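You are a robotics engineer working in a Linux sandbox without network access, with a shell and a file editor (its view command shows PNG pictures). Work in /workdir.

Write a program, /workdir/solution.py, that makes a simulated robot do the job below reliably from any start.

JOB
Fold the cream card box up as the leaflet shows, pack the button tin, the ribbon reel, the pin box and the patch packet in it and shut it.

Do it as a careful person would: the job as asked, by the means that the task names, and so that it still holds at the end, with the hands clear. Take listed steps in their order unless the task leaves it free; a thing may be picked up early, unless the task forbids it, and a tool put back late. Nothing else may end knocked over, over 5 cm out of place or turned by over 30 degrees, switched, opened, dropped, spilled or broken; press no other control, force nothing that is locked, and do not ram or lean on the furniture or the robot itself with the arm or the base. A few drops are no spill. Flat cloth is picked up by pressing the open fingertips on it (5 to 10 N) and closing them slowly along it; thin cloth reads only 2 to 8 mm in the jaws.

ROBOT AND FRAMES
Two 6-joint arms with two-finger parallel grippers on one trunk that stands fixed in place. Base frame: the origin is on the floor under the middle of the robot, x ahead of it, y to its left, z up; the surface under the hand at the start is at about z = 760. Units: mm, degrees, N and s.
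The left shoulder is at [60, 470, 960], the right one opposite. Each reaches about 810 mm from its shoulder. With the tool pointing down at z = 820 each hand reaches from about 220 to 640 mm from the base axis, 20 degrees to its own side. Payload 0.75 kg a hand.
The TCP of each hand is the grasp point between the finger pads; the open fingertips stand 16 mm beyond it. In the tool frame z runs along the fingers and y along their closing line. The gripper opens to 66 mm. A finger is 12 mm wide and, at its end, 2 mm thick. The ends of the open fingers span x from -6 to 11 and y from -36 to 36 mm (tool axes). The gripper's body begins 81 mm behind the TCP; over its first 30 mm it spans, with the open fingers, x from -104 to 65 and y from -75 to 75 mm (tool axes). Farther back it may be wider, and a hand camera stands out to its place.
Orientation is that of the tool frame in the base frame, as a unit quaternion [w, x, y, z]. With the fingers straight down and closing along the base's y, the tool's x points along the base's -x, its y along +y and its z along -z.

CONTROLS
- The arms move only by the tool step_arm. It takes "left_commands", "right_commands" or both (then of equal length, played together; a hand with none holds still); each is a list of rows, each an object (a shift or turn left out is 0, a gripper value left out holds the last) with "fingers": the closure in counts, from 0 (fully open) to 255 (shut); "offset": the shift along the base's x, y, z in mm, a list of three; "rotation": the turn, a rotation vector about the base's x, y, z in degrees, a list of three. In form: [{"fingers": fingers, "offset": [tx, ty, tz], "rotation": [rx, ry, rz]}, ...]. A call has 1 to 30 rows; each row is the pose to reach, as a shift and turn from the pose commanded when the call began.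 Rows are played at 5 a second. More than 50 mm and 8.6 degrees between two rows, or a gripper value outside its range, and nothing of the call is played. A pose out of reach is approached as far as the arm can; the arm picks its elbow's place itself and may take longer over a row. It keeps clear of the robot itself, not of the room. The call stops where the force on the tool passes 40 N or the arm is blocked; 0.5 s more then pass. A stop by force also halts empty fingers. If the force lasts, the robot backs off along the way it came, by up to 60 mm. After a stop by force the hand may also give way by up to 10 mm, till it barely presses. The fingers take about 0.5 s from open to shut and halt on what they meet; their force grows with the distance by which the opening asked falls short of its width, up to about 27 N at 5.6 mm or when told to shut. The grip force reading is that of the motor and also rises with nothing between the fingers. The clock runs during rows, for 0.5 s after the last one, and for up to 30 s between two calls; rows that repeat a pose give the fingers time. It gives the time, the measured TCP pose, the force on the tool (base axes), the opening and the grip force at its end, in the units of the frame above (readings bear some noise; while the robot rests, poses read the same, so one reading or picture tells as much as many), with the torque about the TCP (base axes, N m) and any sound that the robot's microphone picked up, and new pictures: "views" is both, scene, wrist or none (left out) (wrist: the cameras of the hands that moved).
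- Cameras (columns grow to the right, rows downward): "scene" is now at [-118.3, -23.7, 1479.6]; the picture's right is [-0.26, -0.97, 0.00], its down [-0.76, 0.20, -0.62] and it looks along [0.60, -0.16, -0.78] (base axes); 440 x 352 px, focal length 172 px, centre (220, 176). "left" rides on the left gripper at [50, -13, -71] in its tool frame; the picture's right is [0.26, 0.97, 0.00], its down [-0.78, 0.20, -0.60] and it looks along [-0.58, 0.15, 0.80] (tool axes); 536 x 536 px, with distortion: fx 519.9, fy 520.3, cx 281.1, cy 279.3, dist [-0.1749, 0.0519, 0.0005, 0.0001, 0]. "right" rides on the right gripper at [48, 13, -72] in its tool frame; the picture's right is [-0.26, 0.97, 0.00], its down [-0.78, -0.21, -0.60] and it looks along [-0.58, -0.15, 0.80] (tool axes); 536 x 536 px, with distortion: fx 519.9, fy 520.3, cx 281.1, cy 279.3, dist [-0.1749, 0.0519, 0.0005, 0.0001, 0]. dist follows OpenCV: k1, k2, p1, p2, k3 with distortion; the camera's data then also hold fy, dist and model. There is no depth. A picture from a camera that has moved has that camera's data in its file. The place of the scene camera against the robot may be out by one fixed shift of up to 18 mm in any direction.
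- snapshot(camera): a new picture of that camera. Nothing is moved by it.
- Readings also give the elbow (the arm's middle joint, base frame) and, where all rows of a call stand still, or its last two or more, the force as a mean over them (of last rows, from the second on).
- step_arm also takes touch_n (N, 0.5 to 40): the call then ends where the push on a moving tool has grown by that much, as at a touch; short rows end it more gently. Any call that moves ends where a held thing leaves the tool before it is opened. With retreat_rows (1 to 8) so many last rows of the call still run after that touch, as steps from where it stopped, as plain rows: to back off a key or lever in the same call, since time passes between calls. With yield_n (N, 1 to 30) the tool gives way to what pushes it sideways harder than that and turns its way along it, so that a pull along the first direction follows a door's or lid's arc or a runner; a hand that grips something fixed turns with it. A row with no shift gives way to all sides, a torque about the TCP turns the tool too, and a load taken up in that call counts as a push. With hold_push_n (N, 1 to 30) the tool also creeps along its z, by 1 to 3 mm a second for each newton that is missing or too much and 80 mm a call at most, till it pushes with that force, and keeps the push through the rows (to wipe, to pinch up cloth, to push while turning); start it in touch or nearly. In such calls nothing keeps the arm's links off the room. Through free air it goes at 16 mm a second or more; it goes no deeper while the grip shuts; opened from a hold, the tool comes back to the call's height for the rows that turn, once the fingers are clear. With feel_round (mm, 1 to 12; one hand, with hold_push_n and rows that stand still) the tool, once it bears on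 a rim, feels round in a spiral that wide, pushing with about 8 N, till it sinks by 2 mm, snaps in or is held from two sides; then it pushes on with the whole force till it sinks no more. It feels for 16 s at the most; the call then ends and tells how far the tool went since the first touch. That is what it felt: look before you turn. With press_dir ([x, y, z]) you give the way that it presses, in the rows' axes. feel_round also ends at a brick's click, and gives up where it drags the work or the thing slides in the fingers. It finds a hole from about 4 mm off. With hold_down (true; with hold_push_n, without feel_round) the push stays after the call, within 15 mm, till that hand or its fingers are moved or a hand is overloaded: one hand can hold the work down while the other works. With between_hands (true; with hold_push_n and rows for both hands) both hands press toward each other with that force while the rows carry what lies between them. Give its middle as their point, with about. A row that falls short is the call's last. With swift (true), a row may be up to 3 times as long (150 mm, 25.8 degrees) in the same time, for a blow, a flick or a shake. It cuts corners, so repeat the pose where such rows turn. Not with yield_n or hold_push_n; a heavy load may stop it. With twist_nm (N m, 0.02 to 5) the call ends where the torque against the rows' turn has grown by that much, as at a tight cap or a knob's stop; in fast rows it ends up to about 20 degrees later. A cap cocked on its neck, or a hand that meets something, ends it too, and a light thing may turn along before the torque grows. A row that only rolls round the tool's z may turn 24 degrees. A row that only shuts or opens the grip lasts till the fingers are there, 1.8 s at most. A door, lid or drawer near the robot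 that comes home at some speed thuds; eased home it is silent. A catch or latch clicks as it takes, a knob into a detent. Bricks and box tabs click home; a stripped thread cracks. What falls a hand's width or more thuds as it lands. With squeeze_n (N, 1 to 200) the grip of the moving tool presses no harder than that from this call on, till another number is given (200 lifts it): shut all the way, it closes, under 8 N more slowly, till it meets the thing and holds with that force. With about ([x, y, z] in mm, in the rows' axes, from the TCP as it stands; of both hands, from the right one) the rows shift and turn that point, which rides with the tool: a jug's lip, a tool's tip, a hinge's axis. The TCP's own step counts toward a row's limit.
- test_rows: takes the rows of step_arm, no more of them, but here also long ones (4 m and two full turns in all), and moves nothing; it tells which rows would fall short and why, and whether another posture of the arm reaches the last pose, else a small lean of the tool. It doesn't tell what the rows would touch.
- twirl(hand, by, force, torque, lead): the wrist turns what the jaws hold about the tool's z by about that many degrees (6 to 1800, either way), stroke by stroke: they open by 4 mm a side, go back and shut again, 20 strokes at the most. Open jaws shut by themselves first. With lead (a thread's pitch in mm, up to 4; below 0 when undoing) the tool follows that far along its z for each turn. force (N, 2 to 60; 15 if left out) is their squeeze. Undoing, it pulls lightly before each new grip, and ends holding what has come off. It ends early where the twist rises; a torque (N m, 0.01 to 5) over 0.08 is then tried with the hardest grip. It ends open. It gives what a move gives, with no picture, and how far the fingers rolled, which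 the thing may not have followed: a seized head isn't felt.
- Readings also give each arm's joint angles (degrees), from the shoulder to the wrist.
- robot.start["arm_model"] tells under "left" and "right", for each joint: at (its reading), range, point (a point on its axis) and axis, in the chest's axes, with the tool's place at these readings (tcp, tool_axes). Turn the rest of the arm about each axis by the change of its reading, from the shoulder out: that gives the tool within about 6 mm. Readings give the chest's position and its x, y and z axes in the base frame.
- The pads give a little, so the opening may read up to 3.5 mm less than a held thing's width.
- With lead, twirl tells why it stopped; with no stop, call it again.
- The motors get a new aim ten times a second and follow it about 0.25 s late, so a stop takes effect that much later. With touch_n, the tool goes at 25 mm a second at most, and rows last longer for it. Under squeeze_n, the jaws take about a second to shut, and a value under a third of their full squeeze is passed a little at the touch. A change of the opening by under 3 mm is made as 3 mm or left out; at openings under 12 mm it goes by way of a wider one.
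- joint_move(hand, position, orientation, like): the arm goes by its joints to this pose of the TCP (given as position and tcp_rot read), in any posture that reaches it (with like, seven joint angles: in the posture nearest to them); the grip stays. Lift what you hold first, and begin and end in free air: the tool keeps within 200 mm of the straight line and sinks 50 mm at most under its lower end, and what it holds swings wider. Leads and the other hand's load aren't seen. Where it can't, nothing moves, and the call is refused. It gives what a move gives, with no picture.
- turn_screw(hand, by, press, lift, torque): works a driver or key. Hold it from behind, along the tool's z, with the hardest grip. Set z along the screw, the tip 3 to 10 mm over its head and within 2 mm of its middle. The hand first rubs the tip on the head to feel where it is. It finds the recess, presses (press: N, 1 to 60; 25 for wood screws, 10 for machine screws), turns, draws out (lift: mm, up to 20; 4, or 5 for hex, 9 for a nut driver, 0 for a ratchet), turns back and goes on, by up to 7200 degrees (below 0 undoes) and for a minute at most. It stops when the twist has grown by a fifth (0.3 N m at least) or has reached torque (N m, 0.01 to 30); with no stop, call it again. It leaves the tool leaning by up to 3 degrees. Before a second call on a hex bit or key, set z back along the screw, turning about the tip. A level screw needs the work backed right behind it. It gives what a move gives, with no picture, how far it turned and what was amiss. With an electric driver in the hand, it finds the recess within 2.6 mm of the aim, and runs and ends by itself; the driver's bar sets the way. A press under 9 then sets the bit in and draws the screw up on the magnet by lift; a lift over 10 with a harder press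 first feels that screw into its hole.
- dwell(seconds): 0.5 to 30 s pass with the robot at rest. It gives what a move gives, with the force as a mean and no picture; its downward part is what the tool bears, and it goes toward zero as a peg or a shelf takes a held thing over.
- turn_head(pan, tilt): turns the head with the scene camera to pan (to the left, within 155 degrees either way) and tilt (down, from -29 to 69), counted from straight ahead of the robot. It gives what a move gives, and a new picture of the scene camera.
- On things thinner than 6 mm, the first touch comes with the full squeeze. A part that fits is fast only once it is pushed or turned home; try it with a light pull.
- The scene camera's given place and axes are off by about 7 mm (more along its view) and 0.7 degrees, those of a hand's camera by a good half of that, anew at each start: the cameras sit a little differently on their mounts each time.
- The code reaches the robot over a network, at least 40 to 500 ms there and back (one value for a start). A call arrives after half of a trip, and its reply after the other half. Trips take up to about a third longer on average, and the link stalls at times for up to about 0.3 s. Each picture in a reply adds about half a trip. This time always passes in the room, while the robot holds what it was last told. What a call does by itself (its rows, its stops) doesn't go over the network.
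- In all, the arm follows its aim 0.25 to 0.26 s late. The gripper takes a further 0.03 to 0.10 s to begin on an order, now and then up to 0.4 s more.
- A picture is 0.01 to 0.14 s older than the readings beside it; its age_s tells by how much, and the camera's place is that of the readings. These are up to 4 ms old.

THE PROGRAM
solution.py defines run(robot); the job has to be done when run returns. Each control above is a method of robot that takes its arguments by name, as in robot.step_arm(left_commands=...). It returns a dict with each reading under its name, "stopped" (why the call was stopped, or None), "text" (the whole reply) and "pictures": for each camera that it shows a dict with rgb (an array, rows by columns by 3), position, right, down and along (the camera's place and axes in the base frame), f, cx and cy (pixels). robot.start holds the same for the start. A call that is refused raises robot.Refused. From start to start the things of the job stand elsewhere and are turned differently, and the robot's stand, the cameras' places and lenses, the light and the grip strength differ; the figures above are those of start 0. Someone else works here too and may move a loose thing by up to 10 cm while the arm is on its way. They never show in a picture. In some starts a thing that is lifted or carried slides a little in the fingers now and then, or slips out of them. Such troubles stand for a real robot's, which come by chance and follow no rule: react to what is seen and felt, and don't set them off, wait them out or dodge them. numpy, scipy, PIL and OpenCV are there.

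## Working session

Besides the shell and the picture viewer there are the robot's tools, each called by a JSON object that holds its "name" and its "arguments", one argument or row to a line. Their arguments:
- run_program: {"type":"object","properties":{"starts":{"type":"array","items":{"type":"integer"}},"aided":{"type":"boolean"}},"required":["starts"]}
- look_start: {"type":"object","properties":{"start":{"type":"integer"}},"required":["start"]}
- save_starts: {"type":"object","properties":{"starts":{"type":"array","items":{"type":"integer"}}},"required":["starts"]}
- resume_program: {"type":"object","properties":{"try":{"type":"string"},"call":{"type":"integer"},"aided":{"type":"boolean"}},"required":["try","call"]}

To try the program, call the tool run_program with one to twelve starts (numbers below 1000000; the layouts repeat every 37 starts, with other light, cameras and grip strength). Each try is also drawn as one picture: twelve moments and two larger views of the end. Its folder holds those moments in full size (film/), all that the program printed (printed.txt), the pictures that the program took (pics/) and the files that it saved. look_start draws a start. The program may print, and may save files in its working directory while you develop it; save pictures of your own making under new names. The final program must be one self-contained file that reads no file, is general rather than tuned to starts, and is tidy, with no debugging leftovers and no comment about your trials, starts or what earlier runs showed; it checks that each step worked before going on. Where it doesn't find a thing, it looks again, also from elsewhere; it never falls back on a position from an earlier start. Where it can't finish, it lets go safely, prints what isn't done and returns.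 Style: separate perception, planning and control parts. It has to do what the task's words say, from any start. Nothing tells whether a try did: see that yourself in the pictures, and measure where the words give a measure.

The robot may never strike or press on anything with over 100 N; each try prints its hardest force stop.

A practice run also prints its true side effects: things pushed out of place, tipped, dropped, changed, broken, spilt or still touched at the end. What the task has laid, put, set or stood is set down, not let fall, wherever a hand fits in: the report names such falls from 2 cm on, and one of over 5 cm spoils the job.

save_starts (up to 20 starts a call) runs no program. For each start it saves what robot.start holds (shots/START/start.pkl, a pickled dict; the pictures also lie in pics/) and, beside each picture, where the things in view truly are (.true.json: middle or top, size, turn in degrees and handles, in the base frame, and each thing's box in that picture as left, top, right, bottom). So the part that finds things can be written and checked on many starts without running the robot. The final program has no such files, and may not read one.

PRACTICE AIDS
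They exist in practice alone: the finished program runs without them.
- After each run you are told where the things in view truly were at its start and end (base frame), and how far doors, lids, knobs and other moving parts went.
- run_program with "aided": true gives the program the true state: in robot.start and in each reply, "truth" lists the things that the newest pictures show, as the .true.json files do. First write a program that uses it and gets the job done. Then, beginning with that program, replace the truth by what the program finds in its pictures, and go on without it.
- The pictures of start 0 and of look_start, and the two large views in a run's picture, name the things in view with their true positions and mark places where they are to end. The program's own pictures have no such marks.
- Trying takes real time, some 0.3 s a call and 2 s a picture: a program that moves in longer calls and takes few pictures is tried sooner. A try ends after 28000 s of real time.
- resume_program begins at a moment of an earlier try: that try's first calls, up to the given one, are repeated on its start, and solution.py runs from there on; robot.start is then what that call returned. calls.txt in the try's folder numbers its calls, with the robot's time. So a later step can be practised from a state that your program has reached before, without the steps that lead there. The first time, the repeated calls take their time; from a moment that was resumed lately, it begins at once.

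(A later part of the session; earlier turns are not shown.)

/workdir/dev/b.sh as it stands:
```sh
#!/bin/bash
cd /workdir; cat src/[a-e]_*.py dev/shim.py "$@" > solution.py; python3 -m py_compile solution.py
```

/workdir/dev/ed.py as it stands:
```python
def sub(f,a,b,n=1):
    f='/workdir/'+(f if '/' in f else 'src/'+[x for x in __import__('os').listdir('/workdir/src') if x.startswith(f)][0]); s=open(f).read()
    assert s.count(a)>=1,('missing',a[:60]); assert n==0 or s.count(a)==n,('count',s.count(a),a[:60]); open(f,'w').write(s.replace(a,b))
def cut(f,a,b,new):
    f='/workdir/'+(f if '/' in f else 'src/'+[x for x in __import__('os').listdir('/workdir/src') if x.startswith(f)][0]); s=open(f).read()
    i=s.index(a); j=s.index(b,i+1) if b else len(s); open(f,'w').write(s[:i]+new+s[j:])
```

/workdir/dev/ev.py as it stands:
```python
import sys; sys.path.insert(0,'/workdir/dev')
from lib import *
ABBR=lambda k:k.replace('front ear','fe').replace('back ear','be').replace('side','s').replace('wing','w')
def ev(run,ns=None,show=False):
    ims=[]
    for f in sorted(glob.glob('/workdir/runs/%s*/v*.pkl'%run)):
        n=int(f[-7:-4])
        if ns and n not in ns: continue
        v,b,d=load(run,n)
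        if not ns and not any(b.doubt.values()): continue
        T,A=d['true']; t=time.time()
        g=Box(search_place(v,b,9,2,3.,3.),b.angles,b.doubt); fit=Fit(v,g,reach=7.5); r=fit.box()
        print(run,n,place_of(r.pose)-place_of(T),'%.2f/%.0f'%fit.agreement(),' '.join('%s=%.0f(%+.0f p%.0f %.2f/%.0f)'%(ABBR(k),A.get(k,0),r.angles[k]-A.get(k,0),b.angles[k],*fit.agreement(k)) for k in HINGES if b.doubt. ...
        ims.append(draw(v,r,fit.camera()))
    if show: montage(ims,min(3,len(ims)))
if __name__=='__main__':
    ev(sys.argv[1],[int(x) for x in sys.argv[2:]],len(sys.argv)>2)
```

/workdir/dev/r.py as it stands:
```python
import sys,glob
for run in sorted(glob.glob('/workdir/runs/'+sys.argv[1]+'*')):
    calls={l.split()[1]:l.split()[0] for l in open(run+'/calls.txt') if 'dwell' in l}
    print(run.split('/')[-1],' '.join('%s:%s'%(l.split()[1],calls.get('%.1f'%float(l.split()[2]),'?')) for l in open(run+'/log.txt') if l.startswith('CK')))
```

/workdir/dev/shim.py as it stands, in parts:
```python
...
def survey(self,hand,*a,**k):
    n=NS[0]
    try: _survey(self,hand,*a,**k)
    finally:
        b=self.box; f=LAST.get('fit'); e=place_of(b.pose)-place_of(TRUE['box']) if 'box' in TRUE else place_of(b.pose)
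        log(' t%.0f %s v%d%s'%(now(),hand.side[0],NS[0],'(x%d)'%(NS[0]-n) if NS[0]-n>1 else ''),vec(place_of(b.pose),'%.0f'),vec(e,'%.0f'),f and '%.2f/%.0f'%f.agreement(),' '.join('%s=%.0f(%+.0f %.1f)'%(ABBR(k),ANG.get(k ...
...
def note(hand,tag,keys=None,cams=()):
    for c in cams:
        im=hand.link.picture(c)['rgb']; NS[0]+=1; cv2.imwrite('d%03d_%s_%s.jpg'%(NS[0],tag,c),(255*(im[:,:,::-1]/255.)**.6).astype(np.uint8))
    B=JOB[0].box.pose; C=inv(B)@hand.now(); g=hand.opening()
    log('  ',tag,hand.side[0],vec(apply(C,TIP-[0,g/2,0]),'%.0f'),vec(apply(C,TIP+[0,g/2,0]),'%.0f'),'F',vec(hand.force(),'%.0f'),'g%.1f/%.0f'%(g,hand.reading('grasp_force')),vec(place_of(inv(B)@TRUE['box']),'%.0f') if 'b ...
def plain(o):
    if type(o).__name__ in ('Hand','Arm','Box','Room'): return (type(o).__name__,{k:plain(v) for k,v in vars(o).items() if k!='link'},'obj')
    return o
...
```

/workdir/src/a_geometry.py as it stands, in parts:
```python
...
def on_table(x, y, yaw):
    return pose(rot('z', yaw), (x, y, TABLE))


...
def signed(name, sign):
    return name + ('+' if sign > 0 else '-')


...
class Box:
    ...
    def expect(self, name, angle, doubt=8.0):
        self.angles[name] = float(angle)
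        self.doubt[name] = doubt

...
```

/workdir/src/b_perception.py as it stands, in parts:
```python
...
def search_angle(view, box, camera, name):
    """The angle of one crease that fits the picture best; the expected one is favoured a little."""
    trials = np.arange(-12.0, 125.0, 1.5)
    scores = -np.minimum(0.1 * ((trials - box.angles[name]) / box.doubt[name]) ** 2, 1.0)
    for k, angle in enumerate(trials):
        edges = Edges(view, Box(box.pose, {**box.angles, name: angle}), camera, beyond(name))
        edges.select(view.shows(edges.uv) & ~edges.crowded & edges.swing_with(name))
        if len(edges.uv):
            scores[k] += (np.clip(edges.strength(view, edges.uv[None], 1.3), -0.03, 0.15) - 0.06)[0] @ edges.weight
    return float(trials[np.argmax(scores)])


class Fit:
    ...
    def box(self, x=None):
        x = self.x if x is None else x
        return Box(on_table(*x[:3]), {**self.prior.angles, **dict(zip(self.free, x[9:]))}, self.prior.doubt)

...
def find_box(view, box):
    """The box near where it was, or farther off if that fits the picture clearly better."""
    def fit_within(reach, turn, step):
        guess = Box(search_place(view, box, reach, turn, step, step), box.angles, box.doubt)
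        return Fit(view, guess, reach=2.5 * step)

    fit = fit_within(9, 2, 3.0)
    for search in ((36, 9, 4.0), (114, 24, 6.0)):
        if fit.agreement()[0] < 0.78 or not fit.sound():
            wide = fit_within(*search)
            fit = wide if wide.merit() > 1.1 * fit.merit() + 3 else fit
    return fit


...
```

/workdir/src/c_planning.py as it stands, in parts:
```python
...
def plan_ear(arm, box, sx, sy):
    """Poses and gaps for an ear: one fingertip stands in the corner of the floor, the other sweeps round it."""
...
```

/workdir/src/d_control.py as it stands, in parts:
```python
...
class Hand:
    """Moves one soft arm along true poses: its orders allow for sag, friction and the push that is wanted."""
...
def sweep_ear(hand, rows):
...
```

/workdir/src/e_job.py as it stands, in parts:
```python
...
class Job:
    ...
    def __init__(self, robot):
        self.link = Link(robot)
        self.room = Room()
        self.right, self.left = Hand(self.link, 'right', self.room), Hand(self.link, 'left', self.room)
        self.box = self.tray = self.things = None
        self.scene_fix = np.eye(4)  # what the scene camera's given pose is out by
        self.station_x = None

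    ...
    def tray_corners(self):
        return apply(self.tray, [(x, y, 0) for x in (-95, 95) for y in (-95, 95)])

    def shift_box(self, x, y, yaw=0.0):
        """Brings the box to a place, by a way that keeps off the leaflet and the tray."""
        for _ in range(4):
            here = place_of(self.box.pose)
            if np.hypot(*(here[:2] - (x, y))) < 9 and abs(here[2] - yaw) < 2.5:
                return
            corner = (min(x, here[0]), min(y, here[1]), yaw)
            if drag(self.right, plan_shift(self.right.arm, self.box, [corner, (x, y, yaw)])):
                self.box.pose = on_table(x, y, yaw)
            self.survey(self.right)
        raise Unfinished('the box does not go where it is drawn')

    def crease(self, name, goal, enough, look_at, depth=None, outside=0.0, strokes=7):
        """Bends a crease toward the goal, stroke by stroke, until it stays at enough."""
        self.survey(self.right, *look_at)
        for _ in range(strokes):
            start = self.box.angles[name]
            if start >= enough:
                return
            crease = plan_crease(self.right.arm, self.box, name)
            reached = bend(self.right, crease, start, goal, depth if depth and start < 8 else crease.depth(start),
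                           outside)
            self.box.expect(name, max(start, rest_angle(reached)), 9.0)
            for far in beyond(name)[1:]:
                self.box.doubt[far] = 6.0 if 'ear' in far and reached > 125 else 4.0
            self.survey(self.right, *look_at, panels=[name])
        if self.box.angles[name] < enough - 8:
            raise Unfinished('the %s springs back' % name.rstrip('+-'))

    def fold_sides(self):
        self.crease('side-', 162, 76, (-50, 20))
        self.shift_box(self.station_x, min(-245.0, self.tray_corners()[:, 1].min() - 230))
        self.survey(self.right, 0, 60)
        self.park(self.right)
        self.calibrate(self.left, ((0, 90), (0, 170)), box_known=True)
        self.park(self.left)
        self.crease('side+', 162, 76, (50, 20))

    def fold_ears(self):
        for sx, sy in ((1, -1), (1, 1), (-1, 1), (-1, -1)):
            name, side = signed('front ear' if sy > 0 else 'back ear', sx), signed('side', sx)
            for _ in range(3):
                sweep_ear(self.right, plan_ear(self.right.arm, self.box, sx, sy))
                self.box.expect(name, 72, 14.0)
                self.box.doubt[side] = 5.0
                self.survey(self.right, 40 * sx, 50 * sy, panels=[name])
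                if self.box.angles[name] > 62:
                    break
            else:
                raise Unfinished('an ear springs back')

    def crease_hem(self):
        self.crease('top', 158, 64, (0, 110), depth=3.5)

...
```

{"name": "run_program", "arguments": {
  "starts": [12,18,26],
  "aided": true
}}

```text
start 12: the program ran to its end; ended at 784 s after 429 calls; force stops 1, the hardest at 40 N; side effects: none; picture: runs/062_start12/film.png
truly, at the start (base frame, mm): cream card box middle [510.0, -403.0, 761.0], turned -179.0 degrees; button tin middle [482.0, -32.0, 774.0], turned 145.0 degrees; cream card box inside top [510.0, -404.0, 763.0], turned -179.0 degrees; ribbon reel middle [461.0, 87.0, 774.0], turned 145.0 degrees; pin box middle [412.0, 17.0, 773.0], turned 145.0 degrees; patch packet middle [531.0, 38.0, 774.0], turned 145.0 degrees; cream card box right front ear middle [386.0, -286.0, 761.0], turned to -0.0 degrees (shut 90.0, open 0.0); cream card box right side middle [388.0, -404.0, 761.0], turned to 0.0 degrees (shut 90.0, open 0.0); wooden tray middle [472.0, 28.0, 766.0], turned 145.0 degrees; cream card box front wall middle [508.0, -285.0, 761.0], turned to -0.0 degrees (shut 90.0, open 0.0); cream card box wall top middle [508.0, -256.0, 761.0], turned to 0.0 degrees (shut 90.0, open 0.0); cream card box inner wall middle [508.0, -228.0, 761.0], turned to 0.0 degrees (shut 90.0, open 0.0); cream card box right back ear middle [389.0, -521.0, 761.0], turned to 0.0 degrees (shut 90.0, open 0.0); blue shorts middle [419.0, 291.0, 791.0], its own corners (two of the hem, then the upper outer ends) [[370.0, 307.0, 761.0], [412.0, 191.0, 761.0], [453.0, 240.0, 761.0], [450.0, 285.0, 761.0]],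 the middle of its top edge [512.0, 321.0, 765.0], 26% lying open; cream card box back wall middle [511.0, -520.0, 761.0], turned to -0.0 degrees (shut 90.0, open 0.0); cream card box left front ear middle [630.0, -284.0, 761.0], turned to -0.0 degrees (shut 90.0, open 0.0)
truly, at the end (base frame, mm): cream card box middle [344.0, -376.0, 762.0], turned -177.0 degrees; button tin middle [482.0, -32.0, 774.0], turned 145.0 degrees; cream card box inside top [344.0, -377.0, 763.0], turned -177.0 degrees; ribbon reel middle [461.0, 87.0, 774.0], turned 145.0 degrees; pin box middle [412.0, 17.0, 773.0], turned 145.0 degrees; patch packet middle [531.0, 38.0, 774.0], turned 145.0 degrees; cream card box inner wall middle [338.0, -262.0, 827.0], turned to 69.0 degrees (shut 90.0, open 0.0); cream card box wall top middle [337.0, -249.0, 803.0], turned to 6.6 degrees (shut 90.0, open 0.0); cream card box right front ear middle [263.0, -286.0, 794.0], turned to 78.7 degrees (shut 90.0, open 0.0); cream card box front wall middle [338.0, -267.0, 781.0], turned to 49.5 degrees (shut 90.0, open 0.0); cream card box left front ear middle [415.0, -276.0, 794.0], turned to 74.5 degrees (shut 90.0, open 0.0); cream card box right side middle [241.0, -381.0, 786.0], turned to 74.5 degrees (shut 90.0, open 0.0); blue shorts middle [419.0, 291.0, 791.0], its own corners (two of the hem, then the upper outer ends) [[370.0, 307.0, 761.0], [412.0, 191.0, 761.0], [453.0, 240.0, 761.0], [450.0, 285.0, 761.0]], the middle of its top edge [512.0, 321.0, 765.0], 26% lying open; cream card box left side middle [448.0, -370.0, 786.0], turned to 73.7 degrees (shut 90.0, open 0.0); cream card box right back ear middle [272.0, -475.0, 793.0], turned to 75.3 degrees (shut 90.0, open 0.0); cream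 card box left back ear middle [426.0, -466.0, 794.0], turned to 76.1 degrees (shut 90.0, open 0.0)
truly, parts that move: cream card box right front ear turns from 90 (shut) to 0 (open) degrees: -0 at the start, -40.2 to 151.1 on the way, 78.7 at the end; cream card box right side turns from 90 (shut) to 0 (open) degrees: 0 at the start, 0 to 152.3 on the way, 74.5 at the end; cream card box front wall turns from 90 (shut) to 0 (open) degrees: -0 at the start, -0.3 to 96.5 on the way, 49.5 at the end; cream card box wall top turns from 90 (shut) to 0 (open) degrees: 0 at the start, -0.2 to 18.2 on the way, 6.6 at the end; cream card box inner wall turns from 90 (shut) to 0 (open) degrees: 0 at the start, 0 to 147.7 on the way, 69 at the end; cream card box right back ear turns from 90 (shut) to 0 (open) degrees: 0 at the start, -40.2 to 145 on the way, 75.3 at the end; cream card box back wall turns from 90 (shut) to 0 (open) degrees: -0 at the start, -0.4 to 0.1 on the way, -0 at the end; cream card box left front ear turns from 90 (shut) to 0 (open) degrees: -0 at the start, -29.5 to 144 on the way, 74.5 at the end

start 18: the program ran to its end; ended at 560 s after 257 calls; force stops 0; side effects: kit right back ear is still touched; picture: runs/062_start18/film.png
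truly, at the start (base frame, mm): cream card box middle [416.0, -153.0, 761.0], turned -159.0 degrees; button tin middle [375.0, 130.0, 774.0], turned 102.0 degrees; cream card box inside top [417.0, -154.0, 763.0], turned -159.0 degrees; ribbon reel middle [441.0, 232.0, 774.0], turned 102.0 degrees; pin box middle [357.0, 214.0, 773.0], turned 102.0 degrees; patch packet middle [459.0, 148.0, 774.0], turned 102.0 degrees; cream card box front wall middle [374.0, -43.0, 761.0], turned to -0.0 degrees (shut 90.0, open 0.0); cream card box wall top middle [364.0, -17.0, 761.0], turned to 0.0 degrees (shut 90.0, open 0.0); cream card box inner wall middle [353.0, 10.0, 761.0], turned to 0.0 degrees (shut 90.0, open 0.0); cream card box right front ear middle [260.0, -87.0, 761.0], turned to -0.0 degrees (shut 90.0, open 0.0); cream card box right side middle [302.0, -197.0, 761.0], turned to 0.0 degrees (shut 90.0, open 0.0); cream card box left front ear middle [488.0, 1.0, 761.0], turned to -0.0 degrees (shut 90.0, open 0.0); wooden tray middle [408.0, 181.0, 766.0], turned 102.0 degrees; cream card box left side middle [530.0, -109.0, 761.0], turned to -0.0 degrees (shut 90.0, open 0.0); cream card box back wall middle [459.0, -262.0, 761.0], turned to -0.0 degrees (shut 90.0, open 0.0); cream card box right back ear middle [345.0, -306.0, 761.0], turned to 0.0 degrees (shut 90.0, open 0.0)
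truly, at the end (base frame, mm): cream card box middle [335.0, -311.0, 762.0], turned 139.0 degrees; button tin middle [375.0, 130.0, 774.0], turned 102.0 degrees; cream card box inside top [334.0, -312.0, 763.0], turned 139.0 degrees; ribbon reel middle [441.0, 232.0, 774.0], turned 102.0 degrees; pin box middle [357.0, 214.0, 773.0], turned 102.0 degrees; patch packet middle [459.0, 148.0, 774.0], turned 102.0 degrees; cream card box left front ear middle [459.0, -292.0, 796.0], turned to 73.7 degrees (shut 90.0, open 0.0); cream card box wall top middle [432.0, -202.0, 762.0], turned to 0.9 degrees (shut 90.0, open 0.0); cream card box inner wall middle [451.0, -180.0, 762.0], turned to 0.1 degrees (shut 90.0, open 0.0); cream card box front wall middle [413.0, -223.0, 761.0], turned to -0.0 degrees (shut 90.0, open 0.0); cream card box left side middle [415.0, -382.0, 785.0], turned to 67.5 degrees (shut 90.0, open 0.0); cream card box right front ear middle [342.0, -162.0, 788.0], turned to 13.3 degrees (shut 90.0, open 0.0); leaflet middle [764.0, -175.0, 893.0], turned -84.0 degrees; cream card box right side middle [260.0, -245.0, 787.0], turned to 81.8 degrees (shut 90.0, open 0.0); cream card box left back ear middle [333.0, -435.0, 796.0], turned to 77.6 degrees (shut 90.0, open 0.0); wooden tray middle [408.0, 181.0, 766.0], turned 102.0 degrees
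truly, parts that move: cream card box front wall turns from 90 (shut) to 0 (open) degrees: -0 at the start, -1.3 to 0.1 on the way, -0 at the end; cream card box wall top turns from 90 (shut) to 0 (open) degrees: 0 at the start, 0 to 0.9 on the way, 0.9 at the end; cream card box inner wall turns from 90 (shut) to 0 (open) degrees: 0 at the start, 0 to 0.1 on the way, 0.1 at the end; cream card box right front ear turns from 90 (shut) to 0 (open) degrees: -0 at the start, -15 to 24.5 on the way, 13.3 at the end; cream card box right side turns from 90 (shut) to 0 (open) degrees: 0 at the start, 0 to 141.8 on the way, 81.8 at the end; cream card box left front ear turns from 90 (shut) to 0 (open) degrees: -0 at the start, -11 to 143.1 on the way, 73.7 at the end; cream card box left side turns from 90 (shut) to 0 (open) degrees: -0 at the start, -0 to 140 on the way, 67.5 at the end; cream card box back wall turns from 90 (shut) to 0 (open) degrees: -0 at the start, -0.3 to 0.1 on the way, 0 at the end
FAIL the box is not seen as it should be

start 26: the program ran to its end; ended at 600 s after 282 calls; force stops 2, the hardest at 40 N; side effects: none; picture: runs/062_start26/film.png
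truly, at the start (base frame, mm): cream card box middle [434.0, -355.0, 761.0], turned -173.0 degrees; button tin middle [349.0, 14.0, 774.0], turned 27.0 degrees; cream card box inside top [435.0, -356.0, 763.0], turned -173.0 degrees; ribbon reel middle [465.0, -23.0, 774.0], turned 27.0 degrees; pin box middle [426.0, 53.0, 773.0], turned 27.0 degrees; patch packet middle [389.0, -62.0, 774.0], turned 27.0 degrees; wooden tray middle [407.0, -4.0, 766.0], turned 27.0 degrees; cream card box back wall middle [449.0, -471.0, 761.0], turned to -0.0 degrees (shut 90.0, open 0.0); cream card box right back ear middle [328.0, -486.0, 761.0], turned to 0.0 degrees (shut 90.0, open 0.0); cream card box right side middle [313.0, -370.0, 761.0], turned to 0.0 degrees (shut 90.0, open 0.0); cream card box lid middle [463.0, -582.0, 761.0], turned to 0.0 degrees (shut 90.0, open 0.0); cream card box right lid wing middle [353.0, -599.0, 761.0], turned to 0.0 degrees (shut 90.0, open 0.0); cream card box left back ear middle [570.0, -455.0, 761.0], turned to 0.0 degrees (shut 90.0, open 0.0); cream card box left side middle [556.0, -339.0, 761.0], turned to -0.0 degrees (shut 90.0, open 0.0); cream card box front wall middle [420.0, -238.0, 761.0], turned to -0.0 degrees (shut 90.0, open 0.0); cream card box right front ear middle [299.0, -253.0, 761.0], turned to -0.0 degrees (shut 90.0, open 0.0)
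truly, at the end (base frame, mm): cream card box middle [368.0, -373.0, 762.0], turned -180.0 degrees; button tin middle [349.0, 14.0, 774.0], turned 27.0 degrees; cream card box inside top [368.0, -374.0, 763.0], turned -180.0 degrees; ribbon reel middle [465.0, -23.0, 774.0], turned 27.0 degrees; pin box middle [426.0, 53.0, 773.0], turned 27.0 degrees; patch packet middle [389.0, -62.0, 774.0], turned 27.0 degrees; cream card box right side middle [264.0, -373.0, 786.0], turned to 74.0 degrees (shut 90.0, open 0.0); cream card box right front ear middle [291.0, -280.0, 794.0], turned to 80.2 degrees (shut 90.0, open 0.0); blue shorts middle [369.0, 341.0, 791.0], its own corners (two of the hem, then the upper outer ends) [[320.0, 357.0, 761.0], [362.0, 241.0, 761.0], [403.0, 290.0, 761.0], [400.0, 335.0, 761.0]], the middle of its top edge [462.0, 371.0, 765.0], 26% lying open; cream card box right back ear middle [257.0, -489.0, 784.0], turned to -16.2 degrees (shut 90.0, open 0.0); cream card box front wall middle [367.0, -255.0, 762.0], turned to 0.0 degrees (shut 90.0, open 0.0); cream card box back wall middle [369.0, -490.0, 761.0], turned to -0.0 degrees (shut 90.0, open 0.0); cream card box left front ear middle [447.0, -278.0, 796.0], turned to 77.1 degrees (shut 90.0, open 0.0); cream card box left back ear middle [448.0, -466.0, 796.0], turned to 78.1 degrees (shut 90.0, open 0.0); cream card box wall top middle [367.0, -227.0, 762.0], turned to -0.0 degrees (shut 90.0, open 0.0); cream card box left side middle [474.0, -372.0, 785.0], turned to 68.3 degrees (shut 90.0, open 0.0)
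truly, parts that move: cream card box back wall turns from 90 (shut) to 0 (open) degrees: -0 at the start, -0.5 to -0 on the way, -0 at the end; cream card box right back ear turns from 90 (shut) to 0 (open) degrees: 0 at the start, -44.9 to 0 on the way, -16.2 at the end; cream card box right side turns from 90 (shut) to 0 (open) degrees: 0 at the start, 0 to 151.6 on the way, 74 at the end; cream card box lid turns from 90 (shut) to 0 (open) degrees: 0 at the start, 0 to 0.2 on the way, 0 at the end; cream card box right lid wing turns from 90 (shut) to 0 (open) degrees: 0 at the start, 0 to 0 on the way, 0 at the end; cream card box left back ear turns from 90 (shut) to 0 (open) degrees: 0 at the start, -6.3 to 147.8 on the way, 78.1 at the end; cream card box left side turns from 90 (shut) to 0 (open) degrees: -0 at the start, -0 to 136.7 on the way, 68.3 at the end; cream card box front wall turns from 90 (shut) to 0 (open) degrees: -0 at the start, -0 to 0.2 on the way, 0 at the end
FAIL the box is not seen as it should be
```

```bash
cd /workdir; for r in runs/062*; do echo $r; cut -c1-150 $r/log.txt; done
```

```text
runs/062_start12
 t58 cal right [0.0 0.1 -0.1 -1.5 -1.2 1.0 0.2 -0.2 -0.1 -0.4 -1.4 -3.8] [5.3 -4.5 -1.0]
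CK find_work 67.1 
 t70 r v11 [515 -406 0] [5 -3 -1] 1.00/100 
  bend 0->50 d8 lean 0
 t107 r v12 [516 -406 0] [6 -4 -1] 0.94/189 s-=23(-1 0.9)
  bend 22->77 d13 lean 0
 t135 r v13 [514 -406 0] [5 -4 -1] 0.82/258 s-=37(-0 0.9)
  bend 37->152 d20 lean 0
 t165 r v14 [517 -407 0] [5 -5 -1] 0.89/194 s-=75(+0 0.8)
  bend 75->162 d45 lean 0
 t198 r v16(x2) [525 -404 1] [6 -3 -1] 0.88/221 s-=83(+0 0.8) fe-=-16(+16 0.5) be-=-16(+8 0.4)
 t218 r v17 [410 -343 0] [6 -2 -1] 0.90/134 fe-=-16(+16 0.0) be-=-16(+8 0.6)
 t220 r v18 [409 -344 -0] [5 -3 -1] 0.93/119 fe-=-16(+16 0.0) be-=-16(+8 0.0)
 t254 cal left [-1.3 0.4 -0.3 3.8 -1.9 1.2 -0.2 0.8 0.6 3.4 -0.7 1.1] [5.5 -2.7 -1.0]
 t273 r v29 [409 -344 0] [5 -3 -1] 0.88/120 fe-=-16(+16 0.0) be-=-16(+8 0.0)
  bend 0->50 d8 lean -16
 t304 r v30 [407 -344 0] [7 -2 -1] 0.73/218 s+=23(+0 0.8) fe-=-16(+15 0.4) be-=-16(+8 0.0)
  bend 23->78 d14 lean -16
 t341 r v31 [395 -347 1] [5 -3 -0] 0.84/244 s+=37(-0 1.0) fe-=-16(+15 0.4) be-=-16(+8 0.0)
  bend 37->152 d20 lean -16
 t370 r v32 [394 -348 1] [7 -3 -1] 0.78/296 s+=75(+0 0.9) fe-=-16(+14 0.3) be-=-16(+8 0.0)
  bend 75->162 d45 lean -16
 t399 r v33 [389 -349 2] [6 -2 -0] 0.80/298 s+=82(-0 0.9) fe-=-16(+10 0.1) be-=-16(+8 0.0)
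CK fold_sides 400.7 fe-=-16 s-=83 be-=-16 fe+=-10 s+=82 be+=-11
 t430 r v34 [389 -351 2] [7 -4 -1] 0.82/306 fe-=-16(+10 0.0) be+=77(-0 0.7) be-=-16(+15 0.9)
 t459 r v35 [388 -353 2] [5 -3 -0] 0.80/264 fe+=75(+0 0.9) fe-=-16(+8 0.4) be-=-16(+15 0.0)
 t487 r v36 [384 -358 2] [4 -5 -0] 0.78/260 fe-=79(+0 0.8) be-=-16(+15 0.0)
 t517 r v37 [381 -355 2] [6 -5 -1] 0.78/273 be-=76(+0 0.6)
CK fold_ears 518.6 fe-=78 s-=71 be-=76 fe+=74 s+=70 be+=77
 t521 r v38 [381 -352 2] [6 -2 -1] 0.78/204 
  bend 0->45 d4 lean 0
 t552 r v39 [356 -366 1] [6 -3 -1] 0.80/292 top=-0(-2 0.8)
  STOP stopped in row 8 (right hand): the force on the tool passed its limit at 40 N (the reading
  bend -2->28 d4 lean 0
 t586 r v40 [357 -374 2] [7 -5 -0] 0.81/272 top=3(+5 1.0) inner=13(-8 1.0)
  bend 9->59 d4 lean 0
 t616 r v41 [354 -374 2] [6 -4 -1] 0.81/304 top=5(+20 0.8) inner=25(-20 0.8)
  bend 25->85 d11 lean 0
 t644 r v42 [353 -375 2] [6 -4 -1] 0.76/372 top=6(+33 0.7) inner=40(-35 0.7)
  bend 39->149 d20 lean 0
 t674 r v43 [350 -374 2] [4 -4 -1] 0.79/338 top=6(+71 0.9) inner=83(-77 0.9)
CK crease_hem 678.3 fe-=79 s-=72 top=6 inner=83 be-=75 fe+=74 s+=74 be+=76
 t679 r v44 [352 -374 2] [6 -4 -1] 0.70/398 top=6(+69 0.7) inner=83(-74 0.7)
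  bend 0->55 d6 lean 0
 t717 r v46(x2) [352 -377 2] [7 -3 -1] 0.79/394 front=19(-8 0.7) top=6(+70 0.8) inner=84(-67 0.8)
  bend 11->66 d7 lean 0
 t749 r v47 [350 -379 3] [6 -4 -0] 0.80/350 front=34(-6 0.7) top=6(+67 0.7) inner=82(-65 0.7)
  bend 28->84 d14 lean 0
 t780 r v48 [351 -376 2] [7 -0 -1] 0.76/316 front=50(-10 0.6) top=7(+67 0.8) inner=69(-52 0.8)
CK crease_front 784.0 fe-=79 s-=74 front=50 top=7 inner=69 be-=75 fe+=74 s+=74 be+=76
END 784.0 fe-=79 s-=74 front=50 top=7 inner=69 be-=75 fe+=74 s+=74 be+=76
runs/062_start18
 t63 cal right [-0.0 0.2 -0.4 3.9 0.5 2.6 0.1 -0.1 -0.1 2.6 2.0 0.1] [-6.0 10.6 1.3]
CK find_work 73.3 
 t77 r v11 [410 -140 22] [-6 13 1] 0.98/126 
  bend 0->50 d8 lean 0
 t110 r v12 [409 -141 22] [-6 12 1] 0.95/181 s-=24(-1 1.0)
  bend 23->78 d14 lean 0
 t144 r v13 [409 -140 23] [-6 13 2] 0.83/266 s-=39(-1 0.8)
  bend 38->153 d20 lean 0
 t180 r v15(x2) [409 -140 23] [-6 13 1] 0.87/270 s-=78(-0 0.8)
 t198 r v16 [395 -243 1] [1 12 2] 0.87/154 
 t200 r v17 [390 -243 1] [-4 12 2] 0.89/118 s-=78(+8 0.7)
 t282 cal left [0.1 -2.9 0.1 1.6 -0.4 -4.8 -0.7 -0.3 -0.4 2.9 -6.5 5.1] [-3.9 12.3 1.5]
 t306 r v35 [386 -243 0] [-8 12 1] 0.87/106 s-=78(+4 0.4)
  bend 0->50 d8 lean -9
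 t346 r v37(x2) [384 -245 1] [-6 12 2] 0.93/282 s+=23(-2 1.0)
  bend 21->76 d13 lean -9
 t382 r v38 [379 -246 1] [-5 12 1] 0.76/252 s+=38(-2 1.0)
  bend 36->151 d19 lean -9
 t420 r v39 [379 -246 1] [-3 13 1] 0.74/302 s+=76(+0 0.9)
CK fold_sides 424.7 fe-=-1 s-=78 s+=76 be-=-1
 t458 r v40 [378 -249 1] [-3 10 1] 0.56/300 be+=78(-1 0.7)
 t493 r v41 [381 -250 1] [-1 11 1] 0.59/255 fe+=74(+0 0.6)
 t560 r v46(x5) [381 -250 1] [46 61 42] 0.59/255 s-=82(-6 0.5) fe-=13(+59 0.5) be-=16(-19 0.0)
FAIL Unfinished('the box is not seen as it should be') [('fold_ears', 1336), ('survey', 1402), ('survey', 1245)]
END 559.5 top=1 fe-=13 s-=82 fe+=74 s+=68 be-=16 be+=78
runs/062_start26
 t57 cal right [0.0 -0.1 -0.1 -0.8 1.2 3.0 0.1 0.2 0.2 0.2 3.1 11.7] [-2.2 -2.3 -0.1]
CK find_work 66.8 
 t71 r v11 [433 -357 7] [-1 -2 -0] 0.99/115 
  bend 0->50 d8 lean 0
 t113 r v12 [431 -357 7] [-3 -3 0] 0.97/232 s-=22(-0 1.0)
  bend 22->77 d13 lean 0
 t144 r v13 [430 -355 7] [-3 -1 0] 0.83/212 s-=37(-1 0.9)
  bend 35->150 d19 lean 0
 t176 r v14 [429 -355 7] [-4 -1 -1] 0.71/226 s-=74(-0 0.6)
  bend 74->162 d44 lean 0
 t211 r v15 [435 -354 7] [-3 -1 0] 0.86/180 s-=83(+1 0.8) fe-=-21(+25 0.7) be-=-21(+19 0.8)
 t229 r v16 [388 -363 0] [-3 -1 -1] 0.85/189 fe-=-21(+24 0.0) be-=-21(+17 0.4)
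 t231 r v17 [389 -364 0] [-2 -2 -1] 0.84/181 fe-=-21(+23 0.3) be-=-21(+17 0.0)
 t271 cal left [-0.1 0.4 -0.1 -0.3 -0.2 3.0 -0.1 0.1 0.2 -0.9 -1.5 -4.2] [-1.9 -1.6 -0.6]
 t292 r v28 [388 -363 0] [-3 -1 -1] 0.91/106 fe-=-21(+23 0.0) be-=-21(+17 0.0)
  bend 0->50 d8 lean -16
 t327 r v29 [385 -364 0] [-0 -1 -1] 0.62/204 s+=7(+0 1.0) s-=83(+4 0.5) fe-=-21(+22 0.3) be-=-21(+17 0.0)
  bend 7->52 d8 lean -16
 t361 r v30 [382 -365 1] [1 -1 -0] 0.69/276 s+=24(-0 0.7) s-=83(+5 0.5) fe-=-21(+23 0.3) be-=-21(+17 0.0)
  bend 24->79 d14 lean -16
 t399 r v31 [374 -366 1] [-3 -0 -0] 0.83/260 s+=39(-1 1.0) fe-=-21(+19 0.3) be-=-21(+17 0.0)
  STOP stopped in row 4 (right hand): the force on the tool passed its limit at 40 N (the reading
  bend 38->128 d20 lean -16
 t436 r v32 [371 -366 1] [-2 -1 -0] 0.81/302 s+=75(-0 0.9) fe-=-21(+19 0.3) be-=-21(+17 0.0)
  STOP stopped in row 4 (right hand): the force on the tool passed its limit at 40 N (the reading
  bend 75->120 d45 lean -16
 t466 r v33 [368 -366 1] [-3 0 -0] 0.79/306 s+=78(-0 0.9) fe-=-21(+19 0.3) be-=-21(+17 0.0)
CK fold_sides 468.2 be-=-21 s-=83 be+=-2 s+=78 fe-=-21 fe+=-2
 t502 r v34 [370 -369 1] [-1 -3 -0] 0.72/306 fe-=-21(+19 0.0) be+=78(+0 0.6) be-=-21(+20 0.9)
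 t535 r v35 [369 -369 1] [-3 -1 -0] 0.72/260 fe+=77(+0 0.6) fe-=-21(+16 0.4) be-=-21(+20 0.0)
 t600 r v40(x5) [365 -374 -0] [-3 -1 -0] 0.58/339 s-=74(+27 0.1) fe-=80(-79 0.2) be-=-16(+18 0.0)
FAIL Unfinished('the box is not seen as it should be') [('fold_ears', 1336), ('survey', 1402), ('survey', 1245)]
END 599.5 be-=-16 s-=74 be+=78 s+=68 fe-=80 fe+=77
```

```bash
cd /workdir; python3 dev/ev.py 062_start26 15 34 36 37 38 39 | cut -c1-250; cp v/a.png v/b.png; python3 dev/ev.py 062_start18 17 40 41 42 43 44| cut -c1-200
```

```text
062_start26 15 [-2.9 -1.   0. ] 0.74/178 s-=83(+4 p89 0.60/106) fe-=-21(+19 p-1 0.29/12) be-=-21(+14 p1 0.56/10) 0.6s
062_start26 34 [-1.3 -3.  -0.3] 0.72/306 fe-=-21(+19 p-2 0.00/0) be+=78(+0 p72 0.63/38) be-=-21(+20 p-4 0.88/9) 0.5s
062_start26 36 [-4.8 -1.8  0.1] 0.62/252 s-=74(+17 p85 0.12/69) fe-=80(+4 p72 0.45/31) be-=-16(+15 p-1 0.00/0) 0.5s
062_start26 37 [-2.5 -0.7 -0. ] 0.64/424 s-=74(+23 p94 0.13/120) fe-=80(-3 p84 0.49/28) be-=-16(+14 p-1 0.32/27) 0.5s
062_start26 38 [-4.1 -2.5 -0.1] 0.54/334 s-=74(+32 p107 0.12/124) fe-=80(-4 p85 0.33/21) be-=-16(+15 p2 0.30/27) 0.5s
062_start26 39 [-2.8 -0.5 -0. ] 0.58/339 s-=74(+27 p107 0.09/100) fe-=80(-79 p85 0.22/27) be-=-16(+18 p2 0.00/0) 0.5s
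062_start18 17 [-3.9 12.3  1.6] 0.89/118 s-=78(+8 p81 0.72/44) 0.2s
062_start18 40 [-3.3 10.3  1.4] 0.56/300 be+=78(-1 p72 0.66/38) 0.5s
062_start18 41 [-1.4 10.7  1.2] 0.59/255 fe+=74(+0 p72 0.58/38) 0.5s
062_start18 42 [40.7 70.1 39.7] 0.13/265 s-=83(-9 p76 0.17/65) fe-=13(+80 p72 0.40/31) be-=16(-19 p-3 0.00/0) 0.4s
062_start18 43 [38.8 64.9 39. ] 0.11/328 s+=68(-5 p67 0.11/58) fe+=74(-5 p74 0.26/34) fe-=13(+68 p72 0.29/31) be-=16(-19 p-3 0.00/16) 0.4s
062_start18 44 [43.1 76.8 39.6] 0.10/380 s-=82(-8 p76 0.07/124) fe-=13(+63 p72 0.16/31) be-=16(-21 p-3 0.08/27) 0.5s
```

View /workdir/v/b.png

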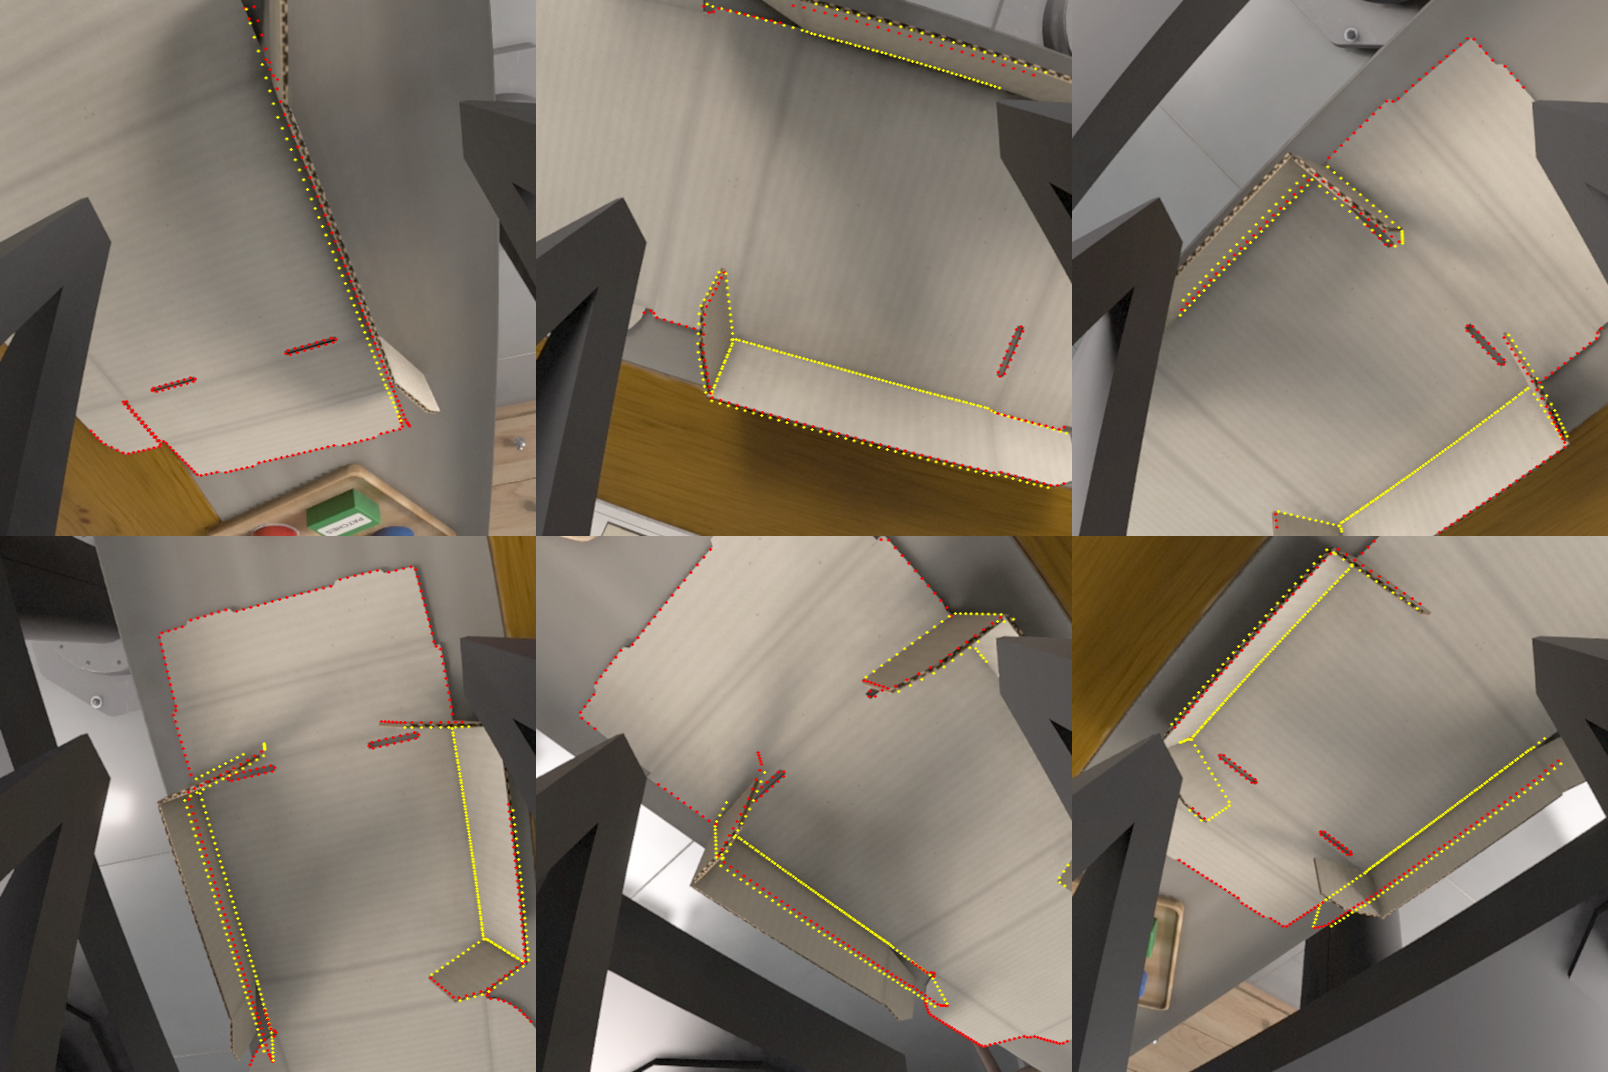

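View /workdir/v/a.png

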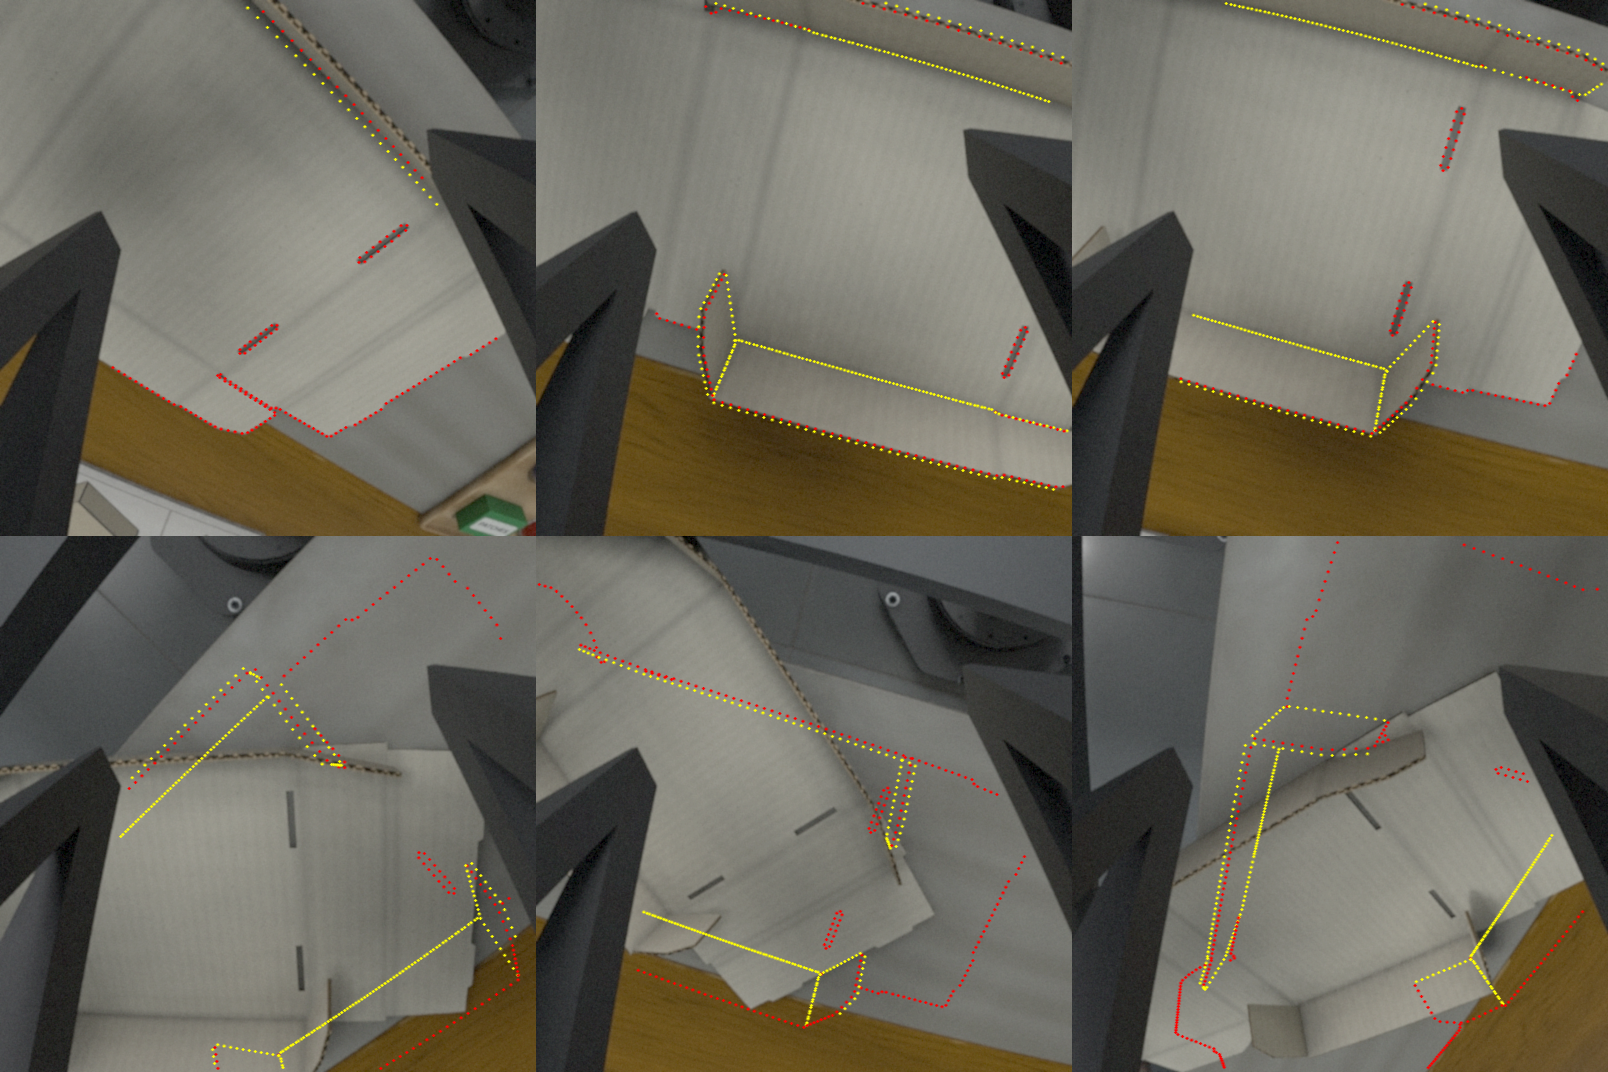

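```bash
cd /workdir; cat > dev/p1.py <<'E'
from ed import *
sub('b',"np.arange(-12.0, 125.0, 1.5)","np.arange(-30.0 if 'ear' in name else -3.0, 125.0, 1.5)")
sub('b',"(114, 24, 6.0))","(114, 48, 6.0))")
sub('e',"self.box.doubt[side] = 5.0","self.box.expect(side, min(self.box.angles[side], 74), 6.0)")
sub('e',"""                self.box.doubt[far] = 6.0 if 'ear' in far and reached > 125 else 4.0
""","""                if 'ear' in far and reached > 155:  # it has been pressed back by the flat wall beside it
                    self.box.expect(far, -14)
""")
sub('e',"self.crease('top', 158, 64, (0, 110), depth=3.5)","self.crease('inner', 158, 66, (0, 110), depth=2.5)")
sub('e',"""        self.survey(self.right, *look_at)
        for _ in range(strokes):
            start = self.box.angles[name]
            if start >= enough:
                return
""","""        self.survey(self.right, *look_at)
        for _ in range(strokes):
            if self.box.angles[name] >= enough:
                return
            if self.station is not None:
                self.shift_box(*self.station, within=16, look_at=look_at)
            start = max(0.0, self.box.angles[name])
""")
sub('e',"def shift_box(self, x, y, yaw=0.0):","def shift_box(self, x, y, yaw, within=8.0, look_at=(0, 0)):")
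sub('e',"< 9 and abs(here[2] - yaw) < 2.5:","< within and abs(here[2] - yaw) < within / 3:")
sub('e',"""                self.box.pose = on_table(x, y, yaw)
            self.survey(self.right)
""","""                self.box.pose = on_table(x, y, yaw)
            self.survey(self.right, *look_at)
""")
sub('e',"""        self.shift_box(self.station_x, min(-245.0, self.tray_corners()[:, 1].min() - 230))
        self.survey(self.right, 0, 60)
""","""        self.station = (self.station_x, min(-245.0, self.tray_corners()[:, 1].min() - 230), 0.0)
        self.shift_box(*self.station, look_at=(0, 60))
""")
sub('e',"self.station_x = None","self.station_x = self.station = None  # where the box is worked on")
sub('e',"                sweep_ear(self.right,","                self.shift_box(*self.station, within=20)\n                sweep_ear(self.right,")
sub('dev/shim.py',"def plain(o):","""_follow=Hand.follow
def follow(self,path,*a,**k):
    r=_follow(self,path,*a,**k)
    if OPT.get('trace') and (self.push.any() or OPT['trace']>1): note(self,'p%.0f'%self.push[2])
    return r
Hand.follow=follow
def plain(o):""")
E
cd dev; python3 p1.py; cd ..; python3 dev/r.py 062; cat > dev/x1.py <<'E'
OPT['before']='fold_ears'
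def extra(job):
    job.station=(388,-245,0)
    OPT['trace']=1; OPT['keys']=['side-','front ear-','back ear-']
    for sy in (1,-1):
        name=signed('front ear' if sy>0 else 'back ear',-1)
        job.survey(job.right,-40,50*sy)
        sweep_ear(job.right,plan_ear(job.right.arm,job.box,-1,sy)); job.box.expect(name,72,14.); job.box.expect('side-',74,6.)
        job.survey(job.right,-40,50*sy,panels=[name])
E
dev/b.sh dev/x1.py; sed -n 1,3p runs/062_start18/calls.txt
```

```text
062_start12 find_work:25 fold_sides:209 fold_ears:280 crease_hem:372 crease_front:429
062_start18 find_work:26 fold_sides:195
062_start26 find_work:25 fold_sides:222
1 3.4 s step_arm
2 4.4 s joint_move
3 6.9 s step_arm
```

{"name": "resume_program", "arguments": {
  "try": "062_start18",
  "call": 195,
  "aided": true
}}

```text
start 18: the program ran to its end; ended at 512 s after 44 calls; force stops 0; side effects: none; picture: runs/063_start18/film.png
truly, at the start (base frame, mm): cream card box middle [416.0, -153.0, 761.0], turned -159.0 degrees; button tin middle [375.0, 130.0, 774.0], turned 102.0 degrees; cream card box inside top [417.0, -154.0, 763.0], turned -159.0 degrees; ribbon reel middle [441.0, 232.0, 774.0], turned 102.0 degrees; pin box middle [357.0, 214.0, 773.0], turned 102.0 degrees; patch packet middle [459.0, 148.0, 774.0], turned 102.0 degrees; cream card box front wall middle [374.0, -43.0, 761.0], turned to -0.0 degrees (shut 90.0, open 0.0); cream card box wall top middle [364.0, -17.0, 761.0], turned to 0.0 degrees (shut 90.0, open 0.0); cream card box inner wall middle [353.0, 10.0, 761.0], turned to 0.0 degrees (shut 90.0, open 0.0); cream card box right front ear middle [260.0, -87.0, 761.0], turned to -0.0 degrees (shut 90.0, open 0.0);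 cream card box right side middle [302.0, -197.0, 761.0], turned to 0.0 degrees (shut 90.0, open 0.0); cream card box left front ear middle [488.0, 1.0, 761.0], turned to -0.0 degrees (shut 90.0, open 0.0); wooden tray middle [408.0, 181.0, 766.0], turned 102.0 degrees; cream card box left side middle [530.0, -109.0, 761.0], turned to -0.0 degrees (shut 90.0, open 0.0); cream card box back wall middle [459.0, -262.0, 761.0], turned to -0.0 degrees (shut 90.0, open 0.0); cream card box right back ear middle [345.0, -306.0, 761.0], turned to 0.0 degrees (shut 90.0, open 0.0)
truly, at the end (base frame, mm): cream card box middle [345.0, -300.0, 762.0], turned 149.0 degrees; button tin middle [375.0, 130.0, 774.0], turned 102.0 degrees; cream card box inside top [344.0, -302.0, 763.0], turned 149.0 degrees; ribbon reel middle [441.0, 232.0, 774.0], turned 102.0 degrees; pin box middle [357.0, 214.0, 773.0], turned 102.0 degrees; patch packet middle [459.0, 148.0, 774.0], turned 102.0 degrees; cream card box right back ear middle [196.0, -347.0, 786.0], turned to -1.1 degrees (shut 90.0, open 0.0); cream card box back wall middle [284.0, -401.0, 762.0], turned to 0.0 degrees (shut 90.0, open 0.0); cream card box left back ear middle [372.0, -454.0, 786.0], turned to -0.2 degrees (shut 90.0, open 0.0); cream card box right side middle [257.0, -247.0, 786.0], turned to 76.5 degrees (shut 90.0, open 0.0); cream card box lid middle [226.0, -496.0, 761.0], turned to -0.0 degrees (shut 90.0, open 0.0); cream card box right lid wing middle [128.0, -441.0, 762.0], turned to 0.1 degrees (shut 90.0, open 0.0); cream card box left side middle [432.0, -354.0, 786.0], turned to 76.0 degrees (shut 90.0, open 0.0); cream card box left lid wing middle [319.0, -557.0, 762.0], turned to 0.3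 degrees (shut 90.0, open 0.0); cream card box right front ear middle [330.0, -180.0, 793.0], turned to 74.9 degrees (shut 90.0, open 0.0); cream card box lid flap middle [170.0, -588.0, 762.0], turned to 0.0 degrees (shut 90.0, open 0.0)
truly, parts that move: cream card box front wall turns from 90 (shut) to 0 (open) degrees: -0 at the start, -0.1 to 0.1 on the way, 0 at the end; cream card box wall top turns from 90 (shut) to 0 (open) degrees: 0 at the start, 0 to 0.3 on the way, 0.3 at the end; cream card box inner wall turns from 90 (shut) to 0 (open) degrees: 0 at the start, 0 to 0 on the way, 0 at the end; cream card box right front ear turns from 90 (shut) to 0 (open) degrees: -0 at the start, -15 to 138.3 on the way, 74.9 at the end; cream card box right side turns from 90 (shut) to 0 (open) degrees: 0 at the start, 0 to 141.8 on the way, 76.5 at the end; cream card box left front ear turns from 90 (shut) to 0 (open) degrees: -0 at the start, -11 to -0 on the way, -0.2 at the end; cream card box left side turns from 90 (shut) to 0 (open) degrees: -0 at the start, -0 to 140 on the way, 76 at the end; cream card box back wall turns from 90 (shut) to 0 (open) degrees: -0 at the start, -0.1 to -0 on the way, 0 at the end
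```

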